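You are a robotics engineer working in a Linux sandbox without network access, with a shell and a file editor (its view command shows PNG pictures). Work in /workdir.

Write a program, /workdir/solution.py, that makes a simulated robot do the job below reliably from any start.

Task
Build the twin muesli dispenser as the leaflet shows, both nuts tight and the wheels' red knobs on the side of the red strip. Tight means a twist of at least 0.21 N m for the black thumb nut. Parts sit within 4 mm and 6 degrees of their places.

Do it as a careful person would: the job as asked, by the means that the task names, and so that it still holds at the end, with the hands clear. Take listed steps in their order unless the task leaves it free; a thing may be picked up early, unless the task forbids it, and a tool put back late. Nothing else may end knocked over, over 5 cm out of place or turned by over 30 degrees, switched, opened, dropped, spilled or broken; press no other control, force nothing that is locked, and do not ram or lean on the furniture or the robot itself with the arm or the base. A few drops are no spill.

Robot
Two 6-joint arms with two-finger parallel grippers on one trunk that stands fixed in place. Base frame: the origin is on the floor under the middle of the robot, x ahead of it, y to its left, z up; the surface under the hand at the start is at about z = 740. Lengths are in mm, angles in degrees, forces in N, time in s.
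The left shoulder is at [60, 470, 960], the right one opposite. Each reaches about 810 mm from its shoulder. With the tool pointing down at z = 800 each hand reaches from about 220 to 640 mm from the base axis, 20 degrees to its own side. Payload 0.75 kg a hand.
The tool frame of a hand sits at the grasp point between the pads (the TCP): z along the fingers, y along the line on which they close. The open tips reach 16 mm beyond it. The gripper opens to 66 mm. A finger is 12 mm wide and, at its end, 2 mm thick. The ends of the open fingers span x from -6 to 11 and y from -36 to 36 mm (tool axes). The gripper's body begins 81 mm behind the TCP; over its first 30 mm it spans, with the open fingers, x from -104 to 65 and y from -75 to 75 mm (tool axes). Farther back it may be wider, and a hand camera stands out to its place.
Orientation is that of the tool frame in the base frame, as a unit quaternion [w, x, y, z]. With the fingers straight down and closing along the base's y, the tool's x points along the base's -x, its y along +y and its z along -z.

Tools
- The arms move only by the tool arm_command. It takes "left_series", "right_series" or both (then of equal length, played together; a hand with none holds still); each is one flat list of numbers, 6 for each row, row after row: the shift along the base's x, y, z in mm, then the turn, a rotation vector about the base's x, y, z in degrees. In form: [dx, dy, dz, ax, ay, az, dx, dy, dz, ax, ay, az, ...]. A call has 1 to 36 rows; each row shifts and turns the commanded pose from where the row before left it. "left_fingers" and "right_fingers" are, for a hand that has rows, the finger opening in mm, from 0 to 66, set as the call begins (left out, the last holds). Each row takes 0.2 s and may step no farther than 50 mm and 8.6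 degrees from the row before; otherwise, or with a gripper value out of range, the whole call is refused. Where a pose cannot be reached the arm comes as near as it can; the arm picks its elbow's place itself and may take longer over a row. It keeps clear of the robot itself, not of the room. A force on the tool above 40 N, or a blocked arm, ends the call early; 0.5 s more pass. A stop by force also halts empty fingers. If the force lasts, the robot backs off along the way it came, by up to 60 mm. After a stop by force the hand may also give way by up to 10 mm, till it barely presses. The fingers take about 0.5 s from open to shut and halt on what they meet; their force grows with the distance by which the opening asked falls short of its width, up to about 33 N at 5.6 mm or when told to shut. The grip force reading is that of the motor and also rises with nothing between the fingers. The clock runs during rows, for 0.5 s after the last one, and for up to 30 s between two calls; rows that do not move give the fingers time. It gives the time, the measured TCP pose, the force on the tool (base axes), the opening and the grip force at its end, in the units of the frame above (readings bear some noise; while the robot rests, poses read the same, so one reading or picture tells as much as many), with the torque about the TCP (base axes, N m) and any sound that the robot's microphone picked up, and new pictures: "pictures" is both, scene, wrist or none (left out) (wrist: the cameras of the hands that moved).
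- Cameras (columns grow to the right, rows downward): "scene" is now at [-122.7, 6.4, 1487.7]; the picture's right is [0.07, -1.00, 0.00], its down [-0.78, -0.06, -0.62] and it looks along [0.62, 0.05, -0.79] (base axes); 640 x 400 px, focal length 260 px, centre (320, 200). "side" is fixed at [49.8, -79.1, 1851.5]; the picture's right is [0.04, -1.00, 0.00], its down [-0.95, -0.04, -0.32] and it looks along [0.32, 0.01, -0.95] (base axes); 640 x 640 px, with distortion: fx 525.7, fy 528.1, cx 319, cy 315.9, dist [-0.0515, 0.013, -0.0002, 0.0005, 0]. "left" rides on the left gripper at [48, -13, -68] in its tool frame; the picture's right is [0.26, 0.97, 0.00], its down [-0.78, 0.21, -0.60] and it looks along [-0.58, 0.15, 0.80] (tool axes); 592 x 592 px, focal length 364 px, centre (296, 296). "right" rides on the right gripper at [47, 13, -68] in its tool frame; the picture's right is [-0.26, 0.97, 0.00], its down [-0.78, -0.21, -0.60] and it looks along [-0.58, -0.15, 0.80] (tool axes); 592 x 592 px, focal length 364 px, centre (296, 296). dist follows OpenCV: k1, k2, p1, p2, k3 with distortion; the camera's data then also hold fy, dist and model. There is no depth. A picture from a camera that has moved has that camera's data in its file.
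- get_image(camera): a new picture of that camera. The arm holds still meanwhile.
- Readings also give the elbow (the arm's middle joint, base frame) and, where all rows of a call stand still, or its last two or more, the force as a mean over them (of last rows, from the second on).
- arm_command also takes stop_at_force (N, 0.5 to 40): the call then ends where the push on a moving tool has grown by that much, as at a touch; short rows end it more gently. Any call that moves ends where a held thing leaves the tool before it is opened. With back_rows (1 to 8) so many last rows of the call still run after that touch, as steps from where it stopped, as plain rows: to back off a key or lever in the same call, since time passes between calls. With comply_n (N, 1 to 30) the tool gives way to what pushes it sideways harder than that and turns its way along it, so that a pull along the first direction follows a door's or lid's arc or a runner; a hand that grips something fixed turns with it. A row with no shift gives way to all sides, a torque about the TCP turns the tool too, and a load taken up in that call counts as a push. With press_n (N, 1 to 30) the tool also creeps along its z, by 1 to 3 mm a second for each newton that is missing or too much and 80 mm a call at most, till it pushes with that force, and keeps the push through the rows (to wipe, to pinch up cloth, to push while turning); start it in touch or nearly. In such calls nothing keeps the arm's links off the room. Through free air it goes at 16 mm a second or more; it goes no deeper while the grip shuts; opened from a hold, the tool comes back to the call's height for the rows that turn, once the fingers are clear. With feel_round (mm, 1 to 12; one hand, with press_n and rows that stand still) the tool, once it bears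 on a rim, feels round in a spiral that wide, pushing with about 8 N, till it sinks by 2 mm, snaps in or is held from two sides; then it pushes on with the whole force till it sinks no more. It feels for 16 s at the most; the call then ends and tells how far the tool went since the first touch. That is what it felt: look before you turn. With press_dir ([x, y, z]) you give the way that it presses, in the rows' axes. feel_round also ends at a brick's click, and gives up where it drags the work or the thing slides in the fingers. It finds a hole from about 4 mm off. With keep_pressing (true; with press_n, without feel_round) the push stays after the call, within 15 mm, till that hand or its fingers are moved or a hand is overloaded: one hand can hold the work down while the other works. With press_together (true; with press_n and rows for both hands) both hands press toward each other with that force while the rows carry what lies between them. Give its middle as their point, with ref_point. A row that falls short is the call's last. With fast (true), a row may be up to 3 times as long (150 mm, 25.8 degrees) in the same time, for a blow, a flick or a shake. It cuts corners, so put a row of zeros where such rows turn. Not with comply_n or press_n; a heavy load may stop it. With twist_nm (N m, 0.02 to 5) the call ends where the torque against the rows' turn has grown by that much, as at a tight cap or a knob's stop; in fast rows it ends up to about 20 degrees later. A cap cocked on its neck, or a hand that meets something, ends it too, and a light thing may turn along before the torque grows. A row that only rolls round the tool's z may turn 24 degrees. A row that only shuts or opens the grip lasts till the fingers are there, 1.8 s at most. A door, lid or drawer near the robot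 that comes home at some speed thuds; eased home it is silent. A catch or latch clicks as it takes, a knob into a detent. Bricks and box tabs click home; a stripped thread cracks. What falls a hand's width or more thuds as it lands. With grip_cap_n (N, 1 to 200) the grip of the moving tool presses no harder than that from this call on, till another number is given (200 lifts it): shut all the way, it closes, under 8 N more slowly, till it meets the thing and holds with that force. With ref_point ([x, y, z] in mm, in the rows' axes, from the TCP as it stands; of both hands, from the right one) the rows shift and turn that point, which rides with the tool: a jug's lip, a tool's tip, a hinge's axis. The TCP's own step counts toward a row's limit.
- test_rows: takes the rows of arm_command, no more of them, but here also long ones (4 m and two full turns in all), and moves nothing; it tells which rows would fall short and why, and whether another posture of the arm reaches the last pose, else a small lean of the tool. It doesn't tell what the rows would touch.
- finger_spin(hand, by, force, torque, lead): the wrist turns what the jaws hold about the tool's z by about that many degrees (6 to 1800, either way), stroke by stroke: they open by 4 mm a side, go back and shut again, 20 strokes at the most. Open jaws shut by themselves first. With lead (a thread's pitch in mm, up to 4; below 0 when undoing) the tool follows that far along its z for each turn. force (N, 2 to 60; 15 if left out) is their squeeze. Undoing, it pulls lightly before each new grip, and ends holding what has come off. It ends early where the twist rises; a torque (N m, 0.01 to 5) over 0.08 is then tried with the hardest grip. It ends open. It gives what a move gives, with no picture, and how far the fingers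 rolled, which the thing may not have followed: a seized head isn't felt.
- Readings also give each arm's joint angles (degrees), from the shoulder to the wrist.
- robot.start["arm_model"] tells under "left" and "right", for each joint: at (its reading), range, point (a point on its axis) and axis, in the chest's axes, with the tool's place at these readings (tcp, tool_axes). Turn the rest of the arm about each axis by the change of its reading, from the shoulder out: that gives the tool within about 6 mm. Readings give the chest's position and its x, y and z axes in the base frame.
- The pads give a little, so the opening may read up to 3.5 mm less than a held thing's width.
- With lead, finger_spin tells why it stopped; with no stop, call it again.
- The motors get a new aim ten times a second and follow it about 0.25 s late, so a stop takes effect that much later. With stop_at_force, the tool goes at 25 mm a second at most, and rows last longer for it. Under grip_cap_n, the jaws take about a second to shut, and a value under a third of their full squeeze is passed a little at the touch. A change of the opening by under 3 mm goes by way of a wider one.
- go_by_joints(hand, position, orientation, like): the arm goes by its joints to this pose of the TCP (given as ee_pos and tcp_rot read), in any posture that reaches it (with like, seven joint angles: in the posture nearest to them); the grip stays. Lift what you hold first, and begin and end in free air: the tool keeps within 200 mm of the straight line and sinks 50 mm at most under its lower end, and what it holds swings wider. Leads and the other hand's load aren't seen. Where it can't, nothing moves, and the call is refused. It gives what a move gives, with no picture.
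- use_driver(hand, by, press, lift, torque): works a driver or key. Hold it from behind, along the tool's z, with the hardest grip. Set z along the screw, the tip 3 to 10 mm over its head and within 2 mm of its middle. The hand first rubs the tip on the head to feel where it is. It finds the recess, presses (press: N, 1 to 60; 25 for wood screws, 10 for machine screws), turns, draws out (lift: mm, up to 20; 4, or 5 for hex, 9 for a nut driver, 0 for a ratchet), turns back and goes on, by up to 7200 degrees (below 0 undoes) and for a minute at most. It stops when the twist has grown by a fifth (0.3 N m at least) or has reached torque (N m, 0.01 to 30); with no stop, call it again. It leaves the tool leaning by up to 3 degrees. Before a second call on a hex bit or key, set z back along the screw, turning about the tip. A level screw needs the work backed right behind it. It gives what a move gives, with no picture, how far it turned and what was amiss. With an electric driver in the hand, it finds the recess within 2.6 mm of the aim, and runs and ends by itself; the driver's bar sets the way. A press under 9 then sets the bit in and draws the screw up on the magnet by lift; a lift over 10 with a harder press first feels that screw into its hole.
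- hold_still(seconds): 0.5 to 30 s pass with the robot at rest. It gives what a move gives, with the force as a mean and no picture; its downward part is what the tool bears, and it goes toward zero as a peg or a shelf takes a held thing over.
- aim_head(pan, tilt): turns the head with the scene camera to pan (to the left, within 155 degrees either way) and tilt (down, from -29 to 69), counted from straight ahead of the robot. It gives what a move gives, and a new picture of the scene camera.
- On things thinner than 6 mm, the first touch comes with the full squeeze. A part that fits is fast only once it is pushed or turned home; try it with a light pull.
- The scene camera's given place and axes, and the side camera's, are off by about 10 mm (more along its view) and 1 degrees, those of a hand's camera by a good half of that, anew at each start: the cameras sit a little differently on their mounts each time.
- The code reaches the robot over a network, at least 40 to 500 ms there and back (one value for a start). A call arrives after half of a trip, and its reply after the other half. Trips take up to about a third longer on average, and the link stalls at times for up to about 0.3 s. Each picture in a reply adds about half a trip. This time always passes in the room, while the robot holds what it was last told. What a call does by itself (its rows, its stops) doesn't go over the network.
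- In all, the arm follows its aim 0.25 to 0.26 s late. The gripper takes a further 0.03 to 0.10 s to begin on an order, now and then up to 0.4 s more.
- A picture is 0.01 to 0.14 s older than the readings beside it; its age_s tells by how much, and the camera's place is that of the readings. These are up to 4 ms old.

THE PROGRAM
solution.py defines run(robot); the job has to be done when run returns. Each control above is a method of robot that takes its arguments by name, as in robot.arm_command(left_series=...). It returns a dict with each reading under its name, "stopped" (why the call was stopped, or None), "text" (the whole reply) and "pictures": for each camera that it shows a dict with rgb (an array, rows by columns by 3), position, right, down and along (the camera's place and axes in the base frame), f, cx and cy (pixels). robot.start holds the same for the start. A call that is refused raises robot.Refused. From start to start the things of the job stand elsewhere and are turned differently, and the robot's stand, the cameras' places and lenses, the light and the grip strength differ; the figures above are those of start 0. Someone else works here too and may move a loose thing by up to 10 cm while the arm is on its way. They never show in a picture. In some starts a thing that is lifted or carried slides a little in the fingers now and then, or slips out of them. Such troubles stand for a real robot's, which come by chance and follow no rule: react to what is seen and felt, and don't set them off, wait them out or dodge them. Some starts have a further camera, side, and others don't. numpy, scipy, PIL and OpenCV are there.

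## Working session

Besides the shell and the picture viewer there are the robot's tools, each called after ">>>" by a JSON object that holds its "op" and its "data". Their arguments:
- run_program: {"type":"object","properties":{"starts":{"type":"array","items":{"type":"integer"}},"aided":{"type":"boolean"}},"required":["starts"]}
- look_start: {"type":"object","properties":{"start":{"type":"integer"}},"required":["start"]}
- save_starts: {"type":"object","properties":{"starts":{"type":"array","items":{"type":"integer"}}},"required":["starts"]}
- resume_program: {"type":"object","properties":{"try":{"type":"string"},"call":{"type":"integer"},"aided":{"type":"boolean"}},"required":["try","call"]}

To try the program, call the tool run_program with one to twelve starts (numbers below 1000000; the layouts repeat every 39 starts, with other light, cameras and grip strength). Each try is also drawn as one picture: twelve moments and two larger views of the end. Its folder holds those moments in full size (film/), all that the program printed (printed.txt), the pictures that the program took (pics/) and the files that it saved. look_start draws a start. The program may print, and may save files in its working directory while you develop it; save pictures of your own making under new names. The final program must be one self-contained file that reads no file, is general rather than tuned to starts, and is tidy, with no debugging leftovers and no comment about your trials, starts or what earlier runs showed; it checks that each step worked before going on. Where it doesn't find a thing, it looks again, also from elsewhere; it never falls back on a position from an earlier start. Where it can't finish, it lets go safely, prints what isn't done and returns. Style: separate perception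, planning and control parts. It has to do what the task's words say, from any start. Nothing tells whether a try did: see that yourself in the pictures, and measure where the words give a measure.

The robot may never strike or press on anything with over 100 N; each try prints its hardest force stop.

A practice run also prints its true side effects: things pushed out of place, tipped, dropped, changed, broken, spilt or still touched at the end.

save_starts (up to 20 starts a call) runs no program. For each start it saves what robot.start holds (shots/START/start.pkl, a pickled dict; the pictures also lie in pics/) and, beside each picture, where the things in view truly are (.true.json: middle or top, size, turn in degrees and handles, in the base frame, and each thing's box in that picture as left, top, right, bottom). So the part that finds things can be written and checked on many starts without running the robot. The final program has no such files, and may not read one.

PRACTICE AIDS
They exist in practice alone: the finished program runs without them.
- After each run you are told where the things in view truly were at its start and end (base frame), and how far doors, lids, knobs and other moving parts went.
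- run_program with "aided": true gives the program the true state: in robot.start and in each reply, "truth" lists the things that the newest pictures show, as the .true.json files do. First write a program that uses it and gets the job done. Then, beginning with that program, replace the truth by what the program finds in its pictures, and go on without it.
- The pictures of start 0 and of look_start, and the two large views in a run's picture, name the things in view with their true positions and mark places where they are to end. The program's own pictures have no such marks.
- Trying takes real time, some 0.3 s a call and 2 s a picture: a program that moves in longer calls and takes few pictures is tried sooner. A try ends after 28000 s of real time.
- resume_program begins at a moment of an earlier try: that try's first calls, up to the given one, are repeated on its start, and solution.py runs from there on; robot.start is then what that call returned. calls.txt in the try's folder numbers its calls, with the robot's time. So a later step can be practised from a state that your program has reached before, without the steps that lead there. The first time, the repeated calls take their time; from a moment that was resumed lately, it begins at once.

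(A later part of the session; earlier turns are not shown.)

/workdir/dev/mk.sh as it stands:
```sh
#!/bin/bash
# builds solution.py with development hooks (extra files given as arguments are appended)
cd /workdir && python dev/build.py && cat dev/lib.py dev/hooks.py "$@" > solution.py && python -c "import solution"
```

>>> {"op": "run_program", "data": {"starts": [29,30,31,32,33,34,35,36,37,38], "aided": false}}

```text
start 29: the program ran to its end; ended at 1221 s after 404 calls; force stops 0; side effects: none; picture: runs/022_start29/film.png
truly, at the start (base frame, mm): dispenser base middle [417.0, -13.0, 801.0], turned -95.0 degrees; wooden yoke middle [273.0, -64.0, 745.0], turned -99.0 degrees; portion cup middle [557.0, 251.0, 761.0], turned 109.0 degrees; black pillar middle [486.0, 303.0, 780.0], turned 40.0 degrees; wheel chamber middle [452.0, 238.0, 777.0], turned -180.0 degrees; paddle wheel middle [282.0, 173.0, 758.0], turned 147.0 degrees; clear hopper middle [470.0, 383.0, 794.0], turned 80.0 degrees; hopper lid middle [307.0, 468.0, 756.0], turned 44.0 degrees; portion cup middle [386.0, -503.0, 761.0], turned 162.0 degrees; black pillar middle [466.0, -530.0, 780.0], turned 65.0 degrees; wheel chamber middle [575.0, -241.0, 777.0], turned 119.0 degrees; paddle wheel middle [368.0, -277.0, 758.0], turned -118.0 degrees; clear hopper middle [561.0, -358.0, 794.0], turned 127.0 degrees; hopper lid middle [315.0, -385.0, 756.0], turned 88.0 degrees; black thumb nut middle [266.0, 350.0, 748.0], turned 60.0 degrees; black thumb nut middle [571.0, -56.0, 748.0], turned -11.0 degrees
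truly, at the end (base frame, mm): dispenser base middle [416.0, -13.0, 801.0], turned -96.0 degrees; wooden yoke middle [417.0, -13.0, 839.0], turned -96.0 degrees; portion cup middle [423.0, 36.0, 775.0], turned 73.0 degrees; black pillar middle [430.0, 121.0, 794.0], turned 65.0 degrees; wheel chamber middle [422.0, 36.0, 869.0], turned -96.0 degrees; paddle wheel middle [413.0, 36.0, 872.0], turned -96.0 degrees; clear hopper middle [422.0, 36.0, 952.0], turned 84.0 degrees; hopper lid middle [422.0, 35.0, 1014.0], turned 108.0 degrees; portion cup middle [413.0, -62.0, 775.0], turned -146.0 degrees; black pillar middle [404.0, -147.0, 794.0], turned 114.0 degrees; wheel chamber middle [412.0, -64.0, 869.0], turned 84.0 degrees; paddle wheel middle [402.0, -62.0, 872.0], turned -96.0 degrees; clear hopper middle [412.0, -64.0, 952.0], turned 174.0 degrees; hopper lid middle [413.0, -64.0, 1014.0], turned 2.0 degrees; black thumb nut middle [430.0, 121.0, 852.0], turned -69.0 degrees; black thumb nut middle [404.0, -148.0, 852.0], turned 13.0 degrees
The dispenser is built.

start 30: the program ran to its end; ended at 1273 s after 409 calls; force stops 0; side effects: none; picture: runs/022_start30/film.png
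truly, at the start (base frame, mm): dispenser base middle [482.0, -70.0, 801.0], turned -90.0 degrees; wooden yoke middle [362.0, -88.0, 745.0], turned -84.0 degrees; portion cup middle [348.0, 117.0, 761.0], turned -172.0 degrees; black pillar middle [604.0, -151.0, 780.0], turned 151.0 degrees; wheel chamber middle [614.0, 25.0, 777.0], turned 40.0 degrees; paddle wheel middle [604.0, 184.0, 758.0], turned 56.0 degrees; clear hopper middle [614.0, 402.0, 794.0], turned 96.0 degrees; hopper lid middle [442.0, 237.0, 756.0], turned 24.0 degrees; portion cup middle [310.0, -495.0, 761.0], turned 6.0 degrees; black pillar middle [372.0, -356.0, 780.0], turned -144.0 degrees; wheel chamber middle [534.0, -286.0, 777.0], turned 136.0 degrees; paddle wheel middle [648.0, -545.0, 758.0], turned 96.0 degrees; clear hopper middle [692.0, -414.0, 794.0], turned -53.0 degrees; hopper lid middle [475.0, -506.0, 756.0], turned 15.0 degrees; black thumb nut middle [400.0, 402.0, 748.0], turned 137.0 degrees; black thumb nut middle [575.0, -398.0, 748.0], turned 79.0 degrees
truly, at the end (base frame, mm): dispenser base middle [482.0, -70.0, 801.0], turned -90.0 degrees; wooden yoke middle [483.0, -69.0, 839.0], turned -90.0 degrees; portion cup middle [484.0, -19.0, 775.0], turned 158.0 degrees; black pillar middle [483.0, 66.0, 794.0], turned 155.0 degrees; wheel chamber middle [483.0, -20.0, 869.0], turned 89.0 degrees; paddle wheel middle [475.0, -20.0, 872.0], turned -91.0 degrees; clear hopper middle [484.0, -20.0, 952.0], turned 89.0 degrees; hopper lid middle [484.0, -20.0, 1014.0], turned 103.0 degrees; portion cup middle [483.0, -119.0, 775.0], turned -44.0 degrees; black pillar middle [483.0, -205.0, 794.0], turned -130.0 degrees; wheel chamber middle [483.0, -120.0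, 869.0], turned 90.0 degrees; paddle wheel middle [474.0, -119.0, 872.0], turned -90.0 degrees; clear hopper middle [484.0, -120.0, 952.0], turned 0.0 degrees; hopper lid middle [484.0, -121.0, 1014.0], turned 4.0 degrees; black thumb nut middle [483.0, 65.0, 852.0], turned 148.0 degrees; black thumb nut middle [483.0, -205.0, 852.0], turned 140.0 degrees
The dispenser is built.

start 31: the program ran to its end; ended at 1235 s after 399 calls; force stops 0; side effects: none; picture: runs/022_start31/film.png
truly, at the start (base frame, mm): dispenser base middle [471.0, 15.0, 801.0], turned -89.0 degrees; wooden yoke middle [329.0, 72.0, 745.0], turned -79.0 degrees; portion cup middle [373.0, 338.0, 761.0], turned -26.0 degrees; black pillar middle [573.0, 12.0, 780.0], turned -69.0 degrees; wheel chamber middle [601.0, 330.0, 777.0], turned 91.0 degrees; paddle wheel middle [491.0, 238.0, 758.0], turned 156.0 degrees; clear hopper middle [585.0, 431.0, 794.0], turned -4.0 degrees; hopper lid middle [365.0, 450.0, 756.0], turned -63.0 degrees; portion cup middle [341.0, -181.0, 761.0], turned -48.0 degrees; black pillar middle [556.0, -428.0, 780.0], turned 164.0 degrees; wheel chamber middle [531.0, -335.0, 777.0], turned 75.0 degrees; paddle wheel middle [326.0, -479.0, 758.0], turned -71.0 degrees; clear hopper middle [683.0, -267.0, 794.0], turned 24.0 degrees; hopper lid middle [419.0, -348.0, 756.0], turned -78.0 degrees; black thumb nut middle [476.0, 537.0, 748.0], turned 111.0 degrees; black thumb nut middle [546.0, -192.0, 748.0], turned -127.0 degrees
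truly, at the end (base frame, mm): dispenser base middle [470.0, 15.0, 801.0], turned -89.0 degrees; wooden yoke middle [471.0, 14.0, 839.0], turned -89.0 degrees; portion cup middle [470.0, 64.0, 775.0], turned 26.0 degrees; black pillar middle [468.0, 150.0, 794.0], turned -106.0 degrees; wheel chamber middle [470.0, 64.0, 869.0], turned 91.0 degrees; paddle wheel middle [460.0, 64.0, 872.0], turned -89.0 degrees; clear hopper middle [470.0, 65.0, 952.0], turned -88.0 degrees; hopper lid middle [470.0, 65.0, 1014.0], turned -22.0 degrees; portion cup middle [472.0, -35.0, 775.0], turned -87.0 degrees; black pillar middle [473.0, -120.0, 794.0], turned -164.0 degrees; wheel chamber middle [471.0, -36.0, 869.0], turned 91.0 degrees; paddle wheel middle [462.0, -35.0, 872.0], turned -89.0 degrees; clear hopper middle [470.0, -35.0, 952.0], turned 91.0 degrees; hopper lid middle [470.0, -35.0, 1014.0], turned -147.0 degrees; black thumb nut middle [468.0, 150.0, 852.0], turned 16.0 degrees; black thumb nut middle [473.0, -120.0, 852.0], turned -169.0 degrees
Setback: the hopper is no longer where it was.
The dispenser is built.

start 32: the program ran to its end; ended at 1808 s after 497 calls; force stops 0; side effects: none; picture: runs/022_start32/film.png
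truly, at the start (base frame, mm): dispenser base middle [429.0, -42.0, 801.0], turned 85.0 degrees; wooden yoke middle [293.0, -3.0, 745.0], turned -85.0 degrees; portion cup middle [472.0, 197.0, 761.0], turned -14.0 degrees; black pillar middle [563.0, -148.0, 780.0], turned 75.0 degrees; wheel chamber middle [597.0, 92.0, 777.0], turned -2.0 degrees; paddle wheel middle [598.0, 199.0, 758.0], turned 78.0 degrees; clear hopper middle [434.0, 405.0, 794.0], turned 58.0 degrees; hopper lid middle [293.0, 289.0, 756.0], turned 133.0 degrees; portion cup middle [283.0, -237.0, 761.0], turned -105.0 degrees; black pillar middle [463.0, -371.0, 780.0], turned -178.0 degrees; wheel chamber middle [372.0, -271.0, 777.0], turned -116.0 degrees; paddle wheel middle [412.0, -461.0, 758.0], turned -44.0 degrees; clear hopper middle [561.0, -497.0, 794.0], turned -153.0 degrees; hopper lid middle [275.0, -382.0, 756.0], turned -8.0 degrees; black thumb nut middle [662.0, 296.0, 748.0], turned -98.0 degrees; black thumb nut middle [450.0, -318.0, 748.0], turned -26.0 degrees
truly, at the end (base frame, mm): dispenser base middle [428.0, -42.0, 801.0], turned 85.0 degrees; wooden yoke middle [427.0, -42.0, 839.0], turned -95.0 degrees; portion cup middle [433.0, 9.0, 775.0], turned -40.0 degrees; black pillar middle [440.0, 93.0, 794.0], turned 126.0 degrees; wheel chamber middle [432.0, 6.0, 876.0], turned -95.0 degrees; paddle wheel middle [396.0, 278.0, 758.0], turned 30.0 degrees; clear hopper middle [434.0, 405.0, 794.0], turned 58.0 degrees; hopper lid middle [293.0, 289.0, 756.0], turned 133.0 degrees; portion cup middle [423.0, -91.0, 775.0], turned -60.0 degrees; black pillar middle [415.0, -176.0, 794.0], turned -154.0 degrees; wheel chamber middle [422.0, -93.0, 869.0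], turned -95.0 degrees; paddle wheel middle [432.0, -94.0, 872.0], turned 85.0 degrees; clear hopper middle [561.0, -497.0, 794.0], turned -153.0 degrees; hopper lid middle [275.0, -382.0, 756.0], turned -8.0 degrees; black thumb nut middle [440.0, 93.0, 852.0], turned -120.0 degrees; black thumb nut middle [415.0, -176.0, 852.0], turned 37.0 degrees
Setback: the wheel does not go home.
Setback: the wheel does not go home.
Setback: the wheel is not where it was.
Setback: the left arm was stopped (stopped in row 8 (left hand): the held thing left the tool; the commanded pose is now the measured one).
Setback: the wheel does not go home.
Setback: the wheel does not go home.
Setback: the wheel is not where it was.
Setback: the wheel does not go home.
Not done: the wheel at +50 mm along the base, the hopper at -50 mm along the base, the hopper at +50 mm along the base, the lid at -50 mm along the base, the lid at +50 mm along the base.

start 33: the program ran to its end; ended at 1341 s after 429 calls; force stops 0; side effects: none; picture: runs/022_start33/film.png
truly, at the start (base frame, mm): dispenser base middle [513.0, -72.0, 801.0], turned -83.0 degrees; wooden yoke middle [378.0, -102.0, 745.0], turned -92.0 degrees; portion cup middle [500.0, 162.0, 761.0], turned -75.0 degrees; black pillar middle [546.0, 451.0, 780.0], turned 80.0 degrees; wheel chamber middle [391.0, 466.0, 777.0], turned -15.0 degrees; paddle wheel middle [355.0, 192.0, 758.0], turned -48.0 degrees; clear hopper middle [587.0, 301.0, 794.0], turned 150.0 degrees; hopper lid middle [416.0, 347.0, 756.0], turned 96.0 degrees; portion cup middle [307.0, -347.0, 761.0], turned 17.0 degrees; black pillar middle [632.0, -230.0, 780.0], turned 145.0 degrees; wheel chamber middle [627.0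, -300.0, 777.0], turned 12.0 degrees; paddle wheel middle [519.0, -367.0, 758.0], turned -166.0 degrees; clear hopper middle [650.0, -423.0, 794.0], turned -115.0 degrees; hopper lid middle [490.0, -523.0, 756.0], turned 126.0 degrees; black thumb nut middle [574.0, 393.0, 748.0], turned 119.0 degrees; black thumb nut middle [347.0, -477.0, 748.0], turned -117.0 degrees
truly, at the end (base frame, mm): dispenser base middle [512.0, -72.0, 801.0], turned -83.0 degrees; wooden yoke middle [513.0, -72.0, 839.0], turned -83.0 degrees; portion cup middle [508.0, -23.0, 775.0], turned -148.0 degrees; black pillar middle [497.0, 62.0, 794.0], turned 17.0 degrees; wheel chamber middle [508.0, -23.0, 869.0], turned 97.0 degrees; paddle wheel middle [499.0, -24.0, 872.0], turned -83.0 degrees; clear hopper middle [509.0, -23.0, 952.0], turned -173.0 degrees; hopper lid middle [509.0, -23.0, 1014.0], turned -168.0 degrees; portion cup middle [519.0, -120.0, 775.0], turned -47.0 degrees; black pillar middle [528.0, -205.0, 794.0], turned -178.0 degrees; wheel chamber middle [519.0, -121.0, 869.0], turned 97.0 degrees; paddle wheel middle [510.0, -123.0, 872.0], turned -83.0 degrees; clear hopper middle [520.0, -121.0, 952.0], turned -83.0 degrees; hopper lid middle [519.0, -121.0, 1014.0], turned 112.0 degrees; black thumb nut middle [497.0, 63.0, 852.0], turned 79.0 degrees; black thumb nut middle [528.0, -206.0, 852.0], turned -98.0 degrees
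The dispenser is built.

start 34: the program ran to its end; ended at 1240 s after 411 calls; force stops 0; side effects: none; picture: runs/022_start34/film.png
truly, at the start (base frame, mm): dispenser base middle [456.0, -27.0, 801.0], turned -92.0 degrees; wooden yoke middle [315.0, -75.0, 745.0], turned -96.0 degrees; portion cup middle [311.0, 141.0, 761.0], turned -88.0 degrees; black pillar middle [404.0, 319.0, 780.0], turned 85.0 degrees; wheel chamber middle [593.0, 84.0, 777.0], turned 19.0 degrees; paddle wheel middle [372.0, 231.0, 758.0], turned 122.0 degrees; clear hopper middle [658.0, 339.0, 794.0], turned 10.0 degrees; hopper lid middle [353.0, 424.0, 756.0], turned -41.0 degrees; portion cup middle [373.0, -295.0, 761.0], turned 16.0 degrees; black pillar middle [515.0, -483.0, 780.0], turned 8.0 degrees; wheel chamber middle [639.0, -308.0, 777.0], turned 61.0 degrees; paddle wheel middle [519.0, -269.0, 758.0], turned 110.0 degrees; clear hopper middle [522.0, -397.0, 794.0], turned -3.0 degrees; hopper lid middle [392.0, -453.0, 756.0], turned -118.0 degrees; black thumb nut middle [541.0, 201.0, 748.0], turned 100.0 degrees; black thumb nut middle [756.0, -392.0, 748.0], turned -14.0 degrees
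truly, at the end (base frame, mm): dispenser base middle [453.0, -28.0, 801.0], turned -93.0 degrees; wooden yoke middle [453.0, -28.0, 839.0], turned -93.0 degrees; portion cup middle [456.0, 22.0, 775.0], turned -52.0 degrees; black pillar middle [460.0, 107.0, 794.0], turned 72.0 degrees; wheel chamber middle [456.0, 21.0, 869.0], turned 87.0 degrees; paddle wheel middle [446.0, 21.0, 872.0], turned -93.0 degrees; clear hopper middle [457.0, 21.0, 952.0], turned -3.0 degrees; hopper lid middle [457.0, 21.0, 1014.0], turned 26.0 degrees; portion cup middle [452.0, -77.0, 775.0], turned -28.0 degrees; black pillar middle [447.0, -162.0, 794.0], turned -28.0 degrees; wheel chamber middle [451.0, -78.0, 869.0], turned 87.0 degrees; paddle wheel middle [442.0, -77.0, 872.0], turned -93.0 degrees; clear hopper middle [451.0, -78.0, 952.0], turned -3.0 degrees; hopper lid middle [452.0, -78.0, 1014.0], turned -151.0 degrees; black thumb nut middle [460.0, 107.0, 852.0], turned 53.0 degrees; black thumb nut middle [447.0, -163.0, 852.0], turned 85.0 degrees
The dispenser is built.

start 35: the program ran to its end; ended at 1283 s after 434 calls; force stops 0; side effects: none; picture: runs/022_start35/film.png
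truly, at the start (base frame, mm): dispenser base middle [508.0, 20.0, 801.0], turned -94.0 degrees; wooden yoke middle [312.0, 56.0, 745.0], turned -89.0 degrees; portion cup middle [327.0, 254.0, 761.0], turned -88.0 degrees; black pillar middle [349.0, 391.0, 780.0], turned 3.0 degrees; wheel chamber middle [571.0, 267.0, 777.0], turned 39.0 degrees; paddle wheel middle [335.0, 324.0, 758.0], turned -95.0 degrees; clear hopper middle [622.0, 375.0, 794.0], turned 167.0 degrees; hopper lid middle [438.0, 426.0, 756.0], turned 4.0 degrees; portion cup middle [549.0, -255.0, 761.0], turned 65.0 degrees; black pillar middle [434.0, -467.0, 780.0], turned -36.0 degrees; wheel chamber middle [715.0, -255.0, 777.0], turned -125.0 degrees; paddle wheel middle [444.0, -232.0, 758.0], turned -88.0 degrees; clear hopper middle [666.0, -419.0, 794.0], turned 106.0 degrees; hopper lid middle [395.0, -361.0, 756.0], turned 179.0 degrees; black thumb nut middle [407.0, 118.0, 748.0], turned 7.0 degrees; black thumb nut middle [337.0, -235.0, 748.0], turned 5.0 degrees
truly, at the end (base frame, mm): dispenser base middle [507.0, 20.0, 801.0], turned -93.0 degrees; wooden yoke middle [508.0, 20.0, 839.0], turned -93.0 degrees; portion cup middle [511.0, 69.0, 775.0], turned 178.0 degrees; black pillar middle [515.0, 155.0, 794.0], turned -59.0 degrees; wheel chamber middle [511.0, 69.0, 869.0], turned 86.0 degrees; paddle wheel middle [502.0, 69.0, 872.0], turned -94.0 degrees; clear hopper middle [512.0, 69.0, 952.0], turned 176.0 degrees; hopper lid middle [512.0, 69.0, 1014.0], turned -139.0 degrees; portion cup middle [504.0, -29.0, 775.0], turned 72.0 degrees; black pillar middle [499.0, -114.0, 794.0], turned -11.0 degrees; wheel chamber middle [506.0, -30.0, 869.0], turned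 -94.0 degrees; paddle wheel middle [495.0, -29.0, 872.0], turned -94.0 degrees; clear hopper middle [506.0, -31.0, 952.0], turned 176.0 degrees; hopper lid middle [506.0, -31.0, 1014.0], turned 51.0 degrees; black thumb nut middle [515.0, 155.0, 852.0], turned -42.0 degrees; black thumb nut middle [500.0, -115.0, 852.0], turned -98.0 degrees
Setback: the lid has slid too far in the fingers.
The dispenser is built.

start 36: the program ran to its end; ended at 1191 s after 394 calls; force stops 0; side effects: none; picture: runs/022_start36/film.png
truly, at the start (base frame, mm): dispenser base middle [421.0, -24.0, 801.0], turned -90.0 degrees; wooden yoke middle [277.0, -15.0, 745.0], turned -89.0 degrees; portion cup middle [314.0, 194.0, 761.0], turned 47.0 degrees; black pillar middle [570.0, 50.0, 780.0], turned -84.0 degrees; wheel chamber middle [495.0, 225.0, 777.0], turned -80.0 degrees; paddle wheel middle [329.0, 302.0, 758.0], turned -121.0 degrees; clear hopper middle [642.0, 289.0, 794.0], turned -31.0 degrees; hopper lid middle [450.0, 445.0, 756.0], turned 2.0 degrees; portion cup middle [627.0, -349.0, 761.0], turned 0.0 degrees; black pillar middle [407.0, -240.0, 780.0], turned 162.0 degrees; wheel chamber middle [509.0, -252.0, 777.0], turned -26.0 degrees; paddle wheel middle [325.0, -327.0, 758.0], turned -107.0 degrees; clear hopper middle [414.0, -436.0, 794.0], turned -57.0 degrees; hopper lid middle [274.0, -487.0, 756.0], turned 164.0 degrees; black thumb nut middle [526.0, 104.0, 748.0], turned 63.0 degrees; black thumb nut middle [592.0, -99.0, 748.0], turned -59.0 degrees
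truly, at the end (base frame, mm): dispenser base middle [421.0, -24.0, 801.0], turned -90.0 degrees; wooden yoke middle [422.0, -23.0, 839.0], turned -90.0 degrees; portion cup middle [421.0, 26.0, 775.0], turned 5.0 degrees; black pillar middle [422.0, 112.0, 794.0], turned -54.0 degrees; wheel chamber middle [422.0, 28.0, 869.0], turned -90.0 degrees; paddle wheel middle [411.0, 27.0, 872.0], turned -91.0 degrees; clear hopper middle [422.0, 28.0, 952.0], turned -91.0 degrees; hopper lid middle [422.0, 28.0, 1014.0], turned -100.0 degrees; portion cup middle [421.0, -73.0, 775.0], turned 40.0 degrees; black pillar middle [421.0, -158.0, 794.0], turned 161.0 degrees; wheel chamber middle [422.0, -73.0, 869.0], turned -90.0 degrees; paddle wheel middle [412.0, -72.0, 872.0], turned -90.0 degrees; clear hopper middle [422.0, -73.0, 952.0], turned -1.0 degrees; hopper lid middle [423.0, -72.0, 1014.0], turned 103.0 degrees; black thumb nut middle [422.0, 111.0, 852.0], turned -163.0 degrees; black thumb nut middle [421.0, -159.0, 852.0], turned -29.0 degrees
The dispenser is built.

start 37: the program ran to its end; ended at 1203 s after 407 calls; force stops 0; side effects: none; picture: runs/022_start37/film.png
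truly, at the start (base frame, mm): dispenser base middle [414.0, -24.0, 801.0], turned -92.0 degrees; wooden yoke middle [301.0, -23.0, 745.0], turned -89.0 degrees; portion cup middle [554.0, -9.0, 761.0], turned -97.0 degrees; black pillar middle [269.0, 404.0, 780.0], turned -95.0 degrees; wheel chamber middle [566.0, 342.0, 777.0], turned 130.0 degrees; paddle wheel middle [393.0, 256.0, 758.0], turned -15.0 degrees; clear hopper middle [691.0, 269.0, 794.0], turned 136.0 degrees; hopper lid middle [387.0, 373.0, 756.0], turned 17.0 degrees; portion cup middle [326.0, -283.0, 761.0], turned -87.0 degrees; black pillar middle [576.0, -409.0, 780.0], turned 141.0 degrees; wheel chamber middle [438.0, -314.0, 777.0], turned -154.0 degrees; paddle wheel middle [542.0, -269.0, 758.0], turned -38.0 degrees; clear hopper middle [668.0, -395.0, 794.0], turned 99.0 degrees; hopper lid middle [369.0, -446.0, 756.0], turned -33.0 degrees; black thumb nut middle [506.0, 228.0, 748.0], turned -69.0 degrees; black thumb nut middle [549.0, -146.0, 748.0], turned 133.0 degrees
truly, at the end (base frame, mm): dispenser base middle [413.0, -24.0, 801.0], turned -92.0 degrees; wooden yoke middle [414.0, -23.0, 839.0], turned -92.0 degrees; portion cup middle [417.0, 26.0, 775.0], turned -59.0 degrees; black pillar middle [418.0, 111.0, 794.0], turned -125.0 degrees; wheel chamber middle [416.0, 26.0, 869.0], turned 88.0 degrees; paddle wheel middle [407.0, 26.0, 872.0], turned -92.0 degrees; clear hopper middle [417.0, 25.0, 952.0], turned 88.0 degrees; hopper lid middle [417.0, 25.0, 1014.0], turned -96.0 degrees; portion cup middle [413.0, -73.0, 775.0], turned -69.0 degrees; black pillar middle [409.0, -159.0, 794.0], turned 149.0 degrees; wheel chamber middle [412.0, -74.0,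 869.0], turned -92.0 degrees; paddle wheel middle [403.0, -74.0, 872.0], turned -92.0 degrees; clear hopper middle [412.0, -75.0, 952.0], turned 178.0 degrees; hopper lid middle [412.0, -75.0, 1014.0], turned 85.0 degrees; black thumb nut middle [419.0, 111.0, 852.0], turned -109.0 degrees; black thumb nut middle [409.0, -159.0, 852.0], turned 109.0 degrees
Setback: the right arm was stopped (stopped in row 8 (right hand): the held thing left the tool; the commanded pose is now the measured one).
The dispenser is built.

start 38: the program ran to its end; ended at 1383 s after 469 calls; force stops 0; side effects: none; picture: runs/022_start38/film.png
truly, at the start (base frame, mm): dispenser base middle [533.0, -10.0, 801.0], turned -84.0 degrees; wooden yoke middle [297.0, -3.0, 745.0], turned -93.0 degrees; portion cup middle [398.0, 69.0, 761.0], turned 81.0 degrees; black pillar middle [298.0, 254.0, 780.0], turned 92.0 degrees; wheel chamber middle [369.0, 202.0, 777.0], turned 92.0 degrees; paddle wheel middle [553.0, 223.0, 758.0], turned -70.0 degrees; clear hopper middle [636.0, 331.0, 794.0], turned 50.0 degrees; hopper lid middle [391.0, 391.0, 756.0], turned 81.0 degrees; portion cup middle [404.0, -182.0, 761.0], turned 10.0 degrees; black pillar middle [479.0, -207.0, 780.0], turned -22.0 degrees; wheel chamber middle [409.0, -76.0, 777.0], turned 75.0 degrees; paddle wheel middle [302.0, -258.0, 758.0], turned -49.0 degrees; clear hopper middle [633.0, -426.0, 794.0], turned -35.0 degrees; hopper lid middle [302.0, -454.0, 756.0], turned 109.0 degrees; black thumb nut middle [424.0, 137.0, 748.0], turned -104.0 degrees; black thumb nut middle [447.0, -382.0, 748.0], turned 107.0 degrees
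truly, at the end (base frame, mm): dispenser base middle [531.0, -10.0, 801.0], turned -82.0 degrees; wooden yoke middle [532.0, -9.0, 839.0], turned -82.0 degrees; portion cup middle [525.0, 39.0, 775.0], turned 68.0 degrees; black pillar middle [513.0, 123.0, 794.0], turned 72.0 degrees; wheel chamber middle [526.0, 40.0, 869.0], turned 98.0 degrees; paddle wheel middle [516.0, 38.0, 872.0], turned -82.0 degrees; clear hopper middle [527.0, 40.0, 952.0], turned 8.0 degrees; hopper lid middle [527.0, 40.0, 1014.0], turned -68.0 degrees; portion cup middle [540.0, -58.0, 775.0], turned 87.0 degrees; black pillar middle [550.0, -143.0, 794.0], turned -15.0 degrees; wheel chamber middle [540.0, -58.0, 869.0], turned 98.0 degrees; paddle wheel middle [532.0, -59.0, 872.0], turned -82.0 degrees; clear hopper middle [541.0, -58.0, 952.0], turned 8.0 degrees; hopper lid middle [541.0, -57.0, 1014.0], turned -123.0 degrees; black thumb nut middle [513.0, 124.0, 852.0], turned 176.0 degrees; black thumb nut middle [551.0, -143.0, 852.0], turned 54.0 degrees
Setback: the yoke is no longer where it was.
Setback: the nut does not sit right.
The dispenser is built.
```

View /workdir/runs/022_start32/film.png

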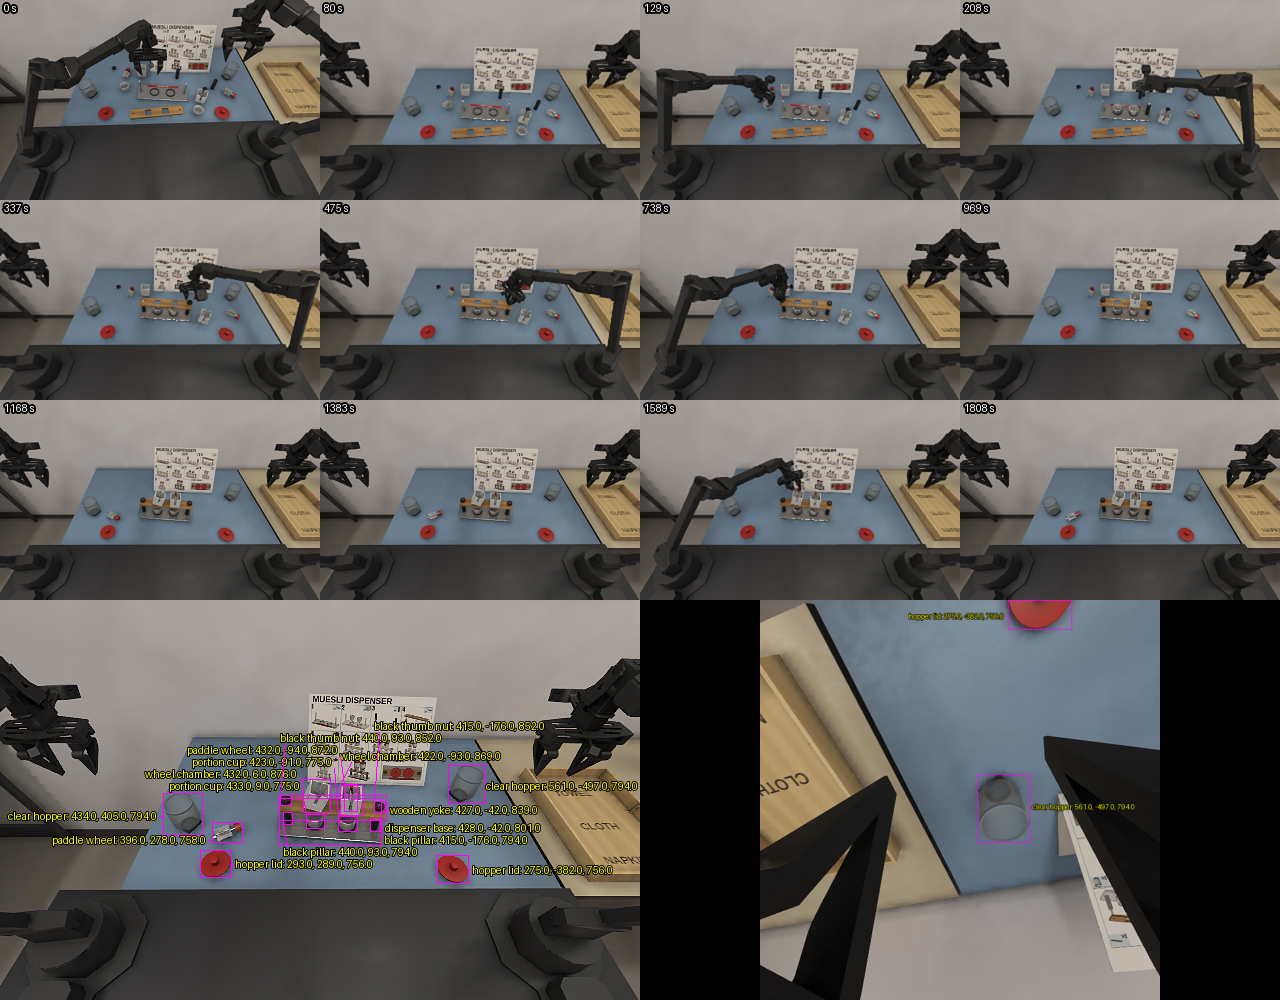

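```bash
cd /workdir; cp solution.py solution_022.py; rm -rf src_022; cp -r src src_022; ls runs/022_start32; ls runs/022_start32/pics | wc -l; ls runs/022_start32/pics | tr '\n' ' ' | cut -c1-600; echo; ls runs/022_start32/pics | tail -150 | grep -v json | tr '\n' ' '; cat tmp/mont.py; cat dev/resume.sh
```

```text
calls.txt
film
film.png
pics
printed.txt
solution.py
718
000_left.json 000_left.png 000_right.json 000_right.png 000_scene.json 000_scene.png 000_side.json 000_side.png 006_scene.json 006_scene.png 007_left.json 007_left.png 011_right.json 011_right.png 012_right.json 012_right.png 014_right.json 014_right.png 016_right.json 016_right.png 019_left.json 019_left.png 022_right.json 022_right.png 023_right.json 023_right.png 025_right.json 025_right.png 026_right.json 026_right.png 028_right.json 028_right.png 029_right.json 029_right.png 031_right.json 031_right.png 032_right.json 032_right.png 033_right.json 033_right.png 036_right.json 036_right.png

455_left.png 456_left.png 457_left.png 459_left.png 460_left.png 461_left.png 462_left.png 463_left.png 466_left.png 467_left.png 468_left.png 469_left.png 470_left.png 472_left.png 474_scene.png 475_left.png 477_right.png 479_left.png 480_left.png 481_left.png 482_left.png 483_left.png 484_left.png 485_left.png 486_left.png 487_left.png 488_left.png 489_left.png 490_left.png 491_left.png 492_left.png 493_left.png 494_left.png 496_left.png 497_left.png 498_left.png 499_left.png 500_left.png 503_left.png 504_left.png 505_left.png 507_left.png 509_scene.png 510_left.png 512_right.png 514_left.png 516_scene.png 517_left.png 519_right.png 521_left.png 522_left.png 523_left.png 524_left.png 525_left.png 526_left.png 527_left.png 528_left.png 529_left.png 530_left.png 531_left.png 532_left.png 533_left.png 534_left.png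 535_left.png 536_left.png 537_left.png 538_left.png 539_left.png 541_left.png 542_left.png 543_left.png 547_left.png 548_left.png 549_left.png 551_left.png import sys,cv2,numpy as np
out=sys.argv[1];cols=int(sys.argv[2]);fs=sys.argv[3:]
ims=[]
for f in fs:
    im=cv2.imread(f); 
    c=np.zeros((592,592,3),np.uint8)
    if im.shape[1]>592: im=cv2.resize(im,None,fx=592/im.shape[1],fy=592/im.shape[1],interpolation=cv2.INTER_AREA)
    c[:im.shape[0],:im.shape[1]]=im[:592]
    cv2.putText(c,f.split('/')[-1][:-4],(5,585),0,.6,(0,255,255),1);ims.append(c)
while len(ims)%cols: ims.append(ims[0]*0)
cv2.imwrite(out,np.vstack([np.hstack(ims[i:i+cols]) for i in range(0,len(ims),cols)]))
#!/bin/bash
# resume.sh RUN CALL [extra.py]: builds solution.py that goes on from the saved state
cd /workdir; python - "$1" "$2" > tmp/resume.py <<'PY'
import sys,base64
d=open('/workdir/runs/%s/state%03d.bin'%(sys.argv[1],int(sys.argv[2])),'rb').read()
print('\n_STATE = %r\ndef _job(robot):\n    _S["n"] = %s; _S["r"] = robot.start\n    return _load(base64.b64decode(_STATE), robot)\ndef _run(robot):\n    _job(robot).run()\n'%(base64.b64encode(d).decode(),sys.argv[2]))
PY
shift; shift; dev/mk.sh tmp/resume.py "$@"
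```

```bash
cd /workdir/runs/022_start32; ls pics | grep png | awk -F_ '$1>=345 && $1<=456' | tr '\n' ' '; cat pics/400_left.json 2>/dev/null | head -c 600; awk '$2>1040 && $2<1260' calls.txt | awk '{printf "%s:%s:%s ",$1,$2,substr($4,1,3)}'
```

```text
345_right.png 346_right.png 347_right.png 348_right.png 349_right.png 350_right.png 351_right.png 352_right.png 353_right.png 355_right.png 358_left.png 359_left.png 360_left.png 361_left.png 362_left.png 363_left.png 364_left.png 365_left.png 366_left.png 367_left.png 368_left.png 369_left.png 370_left.png 371_left.png 372_left.png 373_left.png 375_left.png 377_left.png 378_left.png 379_left.png 381_left.png 383_scene.png 384_left.png 386_right.png 388_left.png 389_left.png 390_left.png 391_left.png 392_left.png 393_left.png 394_left.png 395_left.png 396_left.png 397_left.png 398_left.png 400_left.png 401_left.png 402_left.png 403_left.png 404_left.png 405_left.png 406_left.png 409_left.png 410_left.png 411_left.png 413_left.png 415_scene.png 416_left.png 418_right.png 420_left.png 422_scene.png 423_left.png 425_right.png 427_left.png 428_left.png 429_left.png 430_left.png 431_left.png 432_left.png 433_left.png 437_scene.png 438_left.png 441_right.png 443_left.png 444_left.png 445_left.png 446_left.png 447_left.png 448_left.png 449_left.png 450_left.png 451_left.png 452_left.png 453_left.png 454_left.png 455_left.png 456_left.png {"position": [436.3, 39.1, 958.6], "right": [-0.159, 0.8636, -0.4784], "down": [0.815, 0.3883, 0.43], "along": [0.5571, -0.3216, -0.7656], "f": 363.7, "cx": 296.0, "cy": 296.0, "age_s": 0.034}295:1040.8:arm 296:1043.8:arm 297:1046.1:arm 298:1048.4:arm 299:1050.9:arm 300:1053.8:arm 301:1061.0:arm 302:1064.1:arm 303:1067.5:arm 304:1071.4:arm 305:1074.0:arm 306:1077.1:arm 307:1082.7:arm 308:1087.4:arm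 309:1090.4:arm 310:1093.5:arm 311:1096.0:arm 312:1098.9:arm 313:1104.6:arm 314:1107.1:arm 315:1110.5:arm 316:1113.8:arm 317:1117.6:arm 318:1120.3:arm 319:1122.6:arm 320:1125.8:arm 321:1128.9:arm 322:1132.6:arm 323:1136.1:arm 324:1139.0:arm 325:1142.0:arm 326:1149.1:arm 327:1151.9:arm 328:1154.4:arm 329:1157.1:arm 330:1160.1:arm 331:1166.5:arm 332:1168.0:aim 333:1173.6:arm 334:1180.5:arm 335:1184.8:arm 336:1190.8:arm 337:1196.5:arm 338:1199.6:arm 339:1202.5:arm 340:1204.7:arm 341:1207.1:arm 342:1210.1:arm 343:1217.2:arm 344:1220.0:arm 345:1223.3:arm 346:1227.3:arm 347:1230.6:arm 348:1233.2:arm 349:1236.2:arm 350:1239.3:arm 351:1242.5:arm 352:1246.1:arm 353:1249.5:arm 354:1252.6:arm 355:1255.9:arm 356:1258.6:arm 
```

```bash
cd /workdir/runs/022_start32/pics; python /workdir/tmp/mont.py /workdir/tmp/a.png 3 359_left.png 361_left.png 362_left.png 364_left.png 367_left.png 372_left.png; cd /workdir; sed -n '/def chamber_shape/,/^def hopper/p' src/25_parts.py; cat src/45_world.py
```

```text
def chamber_shape():
    shape = Shape()
    outer, inner, spigot, hole = 27.9, 24.6, 17.4, 14.7
    slot = [(8.0, 74), (4.8, 68.5), (4.8, 35.9)]
    for side in pair(1):
        wall = inner * side, outer * side
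        shape.block(wall, pair(outer), (12.3, 74), WHITE)
        shape.block(pair(outer), wall, (12.3, 35.9), WHITE)
        for half, zs in (outer, (12.3, 14.9)), (spigot, (0, 12.3)):
            shape.block((hole * side, half * side), pair(half), zs, WHITE)
            shape.block(pair(half), (hole * side, half * side), zs, WHITE)
        for cheek in pair(1):
            shape.solid([(cheek * x, y, z) for y in wall for x, z in slot + [(outer, 35.9), (outer, 74)]], WHITE)
        for half in inner, outer:
            shape.path([(half * side, -half, 74), (half * side, half, 74)])
            rim = [(half, 74)] + slot
            shape.path([(x, half * side, z) for x, z in [(-x, z) for x, z in rim] + rim[::-1]])
    shape.uprights(pair(outer), pair(outer), (12.3, 74))
    for half, z in (outer, 12.3), (hole, 14.9), (spigot, 0):
        shape.rectangle(pair(half), pair(half), z)
    return shape.finish()


def wheel_shape():
    """The axle runs along y through the origin, which lies amid the paddles; the knob is on the -y side."""
    shape = Shape()
    axle = spun(0, -90)
    shape.drum((14.5, 14.5), (-53.7, -35.9), RED, frame=axle)
    shape.drum((3.9, 3.9), (-35.9, 33.7), STEEL, frame=axle)
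    shape.drum((7.0, 7.0), pair(22.4), WHITE, frame=axle, outline=False)
    for radius, z in (14.5, -53.7), (14.5, -35.9), (3.9, 33.7):
        shape.circle(radius, z, axle)
    for angle in range(0, 360, 60):
        paddle = axle @ spun(2, angle)
        shape.block((0, 21), pair(1), pair(22.4), WHITE, paddle)
        shape.path([(7, 0, -22.4), (21, 0, -22.4), (21, 0, 22.4), (7, 0, 22.4)], frame=paddle)
    return shape.finish()


def hopper_shape():
# ---------------------------------------------------------------------------
# Perception: what is known of the things, and how pictures change it
# ---------------------------------------------------------------------------

PAD = np.array([4.0, 0.0, 11.0])


def resting_spreads(find, shift, yaw):
    """The doubt about a thing that rests on the table."""
    return np.array([shift, shift, 0.15, 0.1, 0.1, yaw if find.kind.yaw_period(find.placement) else 0])


class Thing(Node):
    """It is located while it has a believed place, and sure once a hand's camera has seen it there.

    A lost thing may have fallen over; its pose then tells where it was last known to be.
    Its misses count the latest pictures in which it should have shown well and did not.
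    """

    def __init__(self, belief, kind):
        super().__init__(belief, pose((420, 0, TABLE)), np.zeros(6))
        self.kind, self.shape = kind, kind.shape
        self.located = self.sure = self.lost = False
        self.support, self.misses = 0.0, 0

    def centre(self):
        return carry(self.placement(), self.shape.middle)

    def held(self):
        return isinstance(self.parent, Hand)

    def landmark(self):
        return self.sure and not self.held() and (self.parent is None or self.parent.sure)

    def stands(self):
        return min(lean(self.placement() @ twin) for twin in self.kind.twins) < 15

    def body(self):
        return self.shape, self.placement()

    def unsettle(self, with_base=False):
        """Allows for its having moved a little: in the fingers, in the dispenser or on the table."""
        if self.held():
            self.loosen((3, 0.7, 3, 2, 7, 2), pose(PAD))
        elif self.parent:
            self.loosen((0.6, 0.6, 0.6, 0.4, 0.4, 0.4))
            if with_base:
                self.parent.unsettle()
        else:
            self.loosen((4, 4, 0, 0, 0, 1.5 if self.kind.yaw_period(self.local) else 0))

    def distrust(self):
        self.sure, self.lost = False, True

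    def lose(self):
        self.attach(None)
        self.distrust()
        self.located = False


class World:
    def __init__(self, start):
        self.belief = Belief()
        self.hands = [Hand(self.belief, name, start) for name in ("left", "right")]
        self.neck = Node(self.belief, np.eye(4), np.zeros(6))
        self.head = Node(self.belief, np.eye(4), (9, 9, 13, 0.9, 0.9, 0.9), self.neck)
        self.things = [Thing(self.belief, kind) for kind in KINDS for _ in range(kind.count)]
        self.base = self.all(BASE)[0]
        self.mat = None
        for hand in self.hands:
            self.find_fingers(hand, start["pictures"][hand.name])

    def all(self, kind):
        return [thing for thing in self.things if thing.kind is kind]

    def load(self, hand):
        return next((thing for thing in self.things if thing.parent is hand), None)

    def unsure(self):
        return [thing for thing in self.things if not thing.sure]

    def inset(self, points):
        """How far some points lie inside the mat's edges."""
        return -outside(self.mat, points)

    def ground(self, placement):
        return MAT if self.inset(placement[:3, 3]) > 20 else UNKNOWN

    def read(self, reply):
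        for hand in self.hands:
            hand.read(reply)

    def jostle(self, amount):
        """Allows for the base having slid by about so many mm."""
        self.base.loosen(amount * np.array([1, 1, 0, 0, 0, 0.4]))

    def find_fingers(self, hand, picture):
        """Finds where the camera sits on the hand, from the fingers' outlines."""
        expected = hand.seen_from(hand.camera)[0]
        sighting = sight(View(picture), jaws_shape(hand.opening), expected, hand.doubt(hand.camera))
        if sighting is not None and sighting.support > 0.75:
            self.belief.correct(hand, hand.camera, sighting)

    def view(self, picture, camera):
        """The picture without the robot's own arms."""
        view, frame = View(picture), inverse(camera.placement())
        for hand in self.hands:
            if camera is hand.camera:
                view.hide(hand.jaws(), frame @ hand.placement(), 4)
            else:
                for shape, placement in hand.bodies(hand.joints):
                    view.hide(shape, frame @ placement, 6)
        return view

    def around(self, thing, camera):
        frame = inverse(camera.placement())
        return [(other.shape, frame @ other.placement()) for other in self.things
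                if other.located and other is not thing]

    def search(self, survey, accept):
        for thing in self.things:
            if thing.landmark() or thing.held():
                survey.explain(thing.shape, thing.placement())
        unsure = self.unsure()
        survey.search([thing.kind for thing in unsure], [thing.kind for thing in unsure if thing.lost], accept)

    def under_leaflet(self, find):
        """Whether a find is just the leaflet's stand."""
        leaflet, middle = self.all(LEAFLET)[0], carry(find.placement, find.kind.shape.middle)
        return leaflet.located and outside(carry(leaflet.placement(), leaflet.shape.hull), middle) < 3

    def nearest(self, things, find):
        """The thing that a find most likely is."""
        def distance(thing):
            return np.linalg.norm((thing.placement() - find.placement)[:3, 3]) if thing.located else 120
        return min((thing for thing in things if thing.kind is find.kind), key=distance)

    def glimpse(self, picture):
        """Locates the unsure things roughly in a picture of the head's camera."""
        self.neck.local = stated_pose(picture)
        unsure, survey = self.unsure(), Survey(self.view(picture, self.head), self.head.placement())

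        def accept(finds):
            find, thing = finds[0], self.nearest(unsure, finds[0])
            if self.under_leaflet(find):
                return None
            unsure.remove(thing)
            thing.reset(find.placement, resting_spreads(find, 50, 3))
            seen = thing.seen_from(self.head)[0]
            across = np.eye(3) - np.outer(unit(seen[:3, 3]), unit(seen[:3, 3]))
            information = block_diag(across / 9, np.zeros((3, 3)))
            self.belief.correct(thing, self.head, Sighting(seen, information, np.zeros(6)))
            thing.located, thing.sure = True, find.kind.count == 1 and not thing.lost
            return find.placement

        if survey.mat.any():
            self.mat = survey.mat_corners()
            self.search(survey, accept)

    def look(self, hand, picture, focus=()):
        """Measures the load, the things in focus and a few landmarks in a hand's picture. Gives those seen."""
        hand.forget()
        camera, view, seen = hand.camera, self.view(picture, hand.camera), set()
        load = self.load(hand)
        if load and self.measure_load(view, camera, load):
            seen.add(load)
        edges = {thing: len(Outline(view, thing.shape, thing.seen_from(camera)[0], gap=5.0))
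                 for thing in self.things if thing.landmark() and thing.kind is not LEAFLET}
        for thing in sorted(edges, key=lambda thing: -edges[thing]):
            assembly = [other for other in seen if self.base in (other, other.parent)]
            wanted = thing in focus or thing.parent is None or len(assembly) < 3
            if wanted and edges[thing] >= 12 and self.measure_landmark(view, camera, thing, bool(assembly)):
                seen.add(thing)
        if self.unsure():
            survey = Survey(view, camera.placement(), 200 * any(thing.lost for thing in self.things))
            self.search(survey, lambda finds: self.confirm(view, camera, finds, seen))
        return seen

    def sight(self, view, camera, thing):
        behind = self.ground(thing.placement()) if thing.parent is None else UNKNOWN
        sighting = sight(view, thing.shape, thing.seen_from(camera)[0], thing.doubt(camera),
                         self.around(thing, camera), behind)
        return sighting and replace(sighting, support=sighting.support / thing.kind.clarity)

    def sight_wider(self, view, camera, thing, sighting, margin, with_base=False):
        """Looks again with more doubt about a thing that may have moved, and keeps that doubt if it fits better."""
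        covariance = self.belief.covariance.copy()
        thing.unsettle(with_base)
        wider, needed = self.sight(view, camera, thing), 0.55
        if sighting:
            needed = max(needed, sighting.support + (-0.03 if sighting.surprise > 25 else margin))
        if wider and wider.support > needed:
            return wider
        self.belief.covariance = covariance
        return sighting

    def measure_load(self, view, camera, load):
        """Measures a held thing, which may have slid in the fingers."""
        load.loosen((0.1, 0.05, 0.1, 0.1, 0.2, 0.1), pose(PAD))
        sighting = self.sight(view, camera, load)
        if not sighting or sighting.support < max(0.6, 0.9 * load.support) or sighting.surprise > 16:
            sighting = self.sight_wider(view, camera, load, sighting, 0.02)
        if not sighting or sighting.support < 0.45:
            return False
        self.belief.correct(load, camera, sighting)
        load.support = sighting.support
        return True

    def measure_landmark(self, view, camera, thing, base_known):
        """Measures a thing at rest. One on the table is no longer sure if it should show well and does not."""
        sighting = self.sight(view, camera, thing)
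        if not sighting:
            return False
        poor = sighting.support < 0.6 or sighting.surprise > 20
        if poor and sighting.edges > 45 and not (thing is self.base and base_known):
            sighting = self.sight_wider(view, camera, thing, sighting, 0.1, not base_known)
        if sighting.support > 0.5 and sighting.surprise < 30:
            self.belief.correct(thing, camera, sighting)
            thing.support, thing.misses = sighting.support, 0
            return True
        if sighting.support < 0.35 and sighting.edges > (200 if thing is self.base else 30):
            thing.misses += 1
            if thing.parent is None:
                thing.sure = False
        return False

    def reorient(self, hopper, camera, picture):
        """Takes the turn that fits a standing hopper best, as its square collar may have been hidden so far."""
        view, start, merits = self.view(picture, camera), hopper.local, {}
        hopper.loosen((0, 0, 0, 0, 0, 5))
        for angle in range(-30, 60, 15):
            hopper.local = start @ spun(2, angle)
            sighting = self.sight(view, camera, hopper)
            merits[angle] = (sighting.support if sighting else 0) + (0.025 if angle == 0 else 0)
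        hopper.local = start @ spun(2, max(merits, key=merits.get))

    def best_match(self, view, camera, finds, leaning):
        """Of some finds, the one that fits the picture's edges best, and its sighting; None if none shows."""
        kind, frame, best = finds[0].kind, inverse(camera.placement()), None
        others = [(other.shape, frame @ other.placement()) for other in self.things if other.landmark()]
        for find in finds:
            spreads = np.maximum(resting_spreads(find, 4, 5), (6, 6, 8, 8, 8, 8) if leaning else (0, 0, 1, 0.5, 0.5, 0))
            spreads = both(frame[:3, :3]) * spreads
            square = kind is HOPPER or kind is CHAMBER and kind.yaw_period(find.placement) < 360
            for angle in range(0, kind.period if square else 1, 30 if leaning else 15):
                turned = replace(find, placement=find.placement @ spun(2, angle))
                sighting = sight(view, kind.shape, frame @ turned.placement, spreads @ spreads.T, others,
                                 self.ground(find.placement), 6 if leaning else 2)
                if sighting and sighting.edges >= 30 and (not best or sighting.support > best[1].support):
                    best = turned, sighting
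        return best and (best[0], replace(best[1], support=best[1].support / kind.clarity))

    def confirm(self, view, camera, finds, seen):
        """Takes one of some finds for an unsure thing if its edges show, too, and gives its pose.

        A lost thing may lean on something.
        """
        thing, match = self.nearest(self.unsure(), finds[0]), self.best_match(view, camera, finds, False)
        if not match:
            return None
        (find, sighting), spreads = match, resting_spreads(match[0], 20, 10)
        if thing.lost and sighting.support < 0.8:
            match = self.best_match(view, camera, finds, True)
            if match and match[1].support > max(sighting.support + 0.1, 0.7):
                (find, sighting), spreads = match, (20, 20, 20, 15, 15, 15)
        shown = view.shows(view.project(carry(sighting.placement, thing.shape.skin))).mean()
        if (sighting.support < 0.6 or find.quality < (1.2 if sighting.support > 0.75 and thing.lost else 1.8)
                or shown < (0.3 if thing.kind.count == 1 else 0.7)):
            return None
        body, others = (thing.shape, camera.placement() @ sighting.placement), filter(Thing.landmark, self.things)
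        if self.under_leaflet(find) or any(gap_between(body, other.body(), 0) < -4 for other in others):
            return None
        thing.reset(find.placement, spreads)
        self.belief.correct(thing, camera, sighting)
        thing.located, thing.sure, thing.lost, thing.misses = True, True, False, 0
        seen.add(thing)
        return thing.placement()
```

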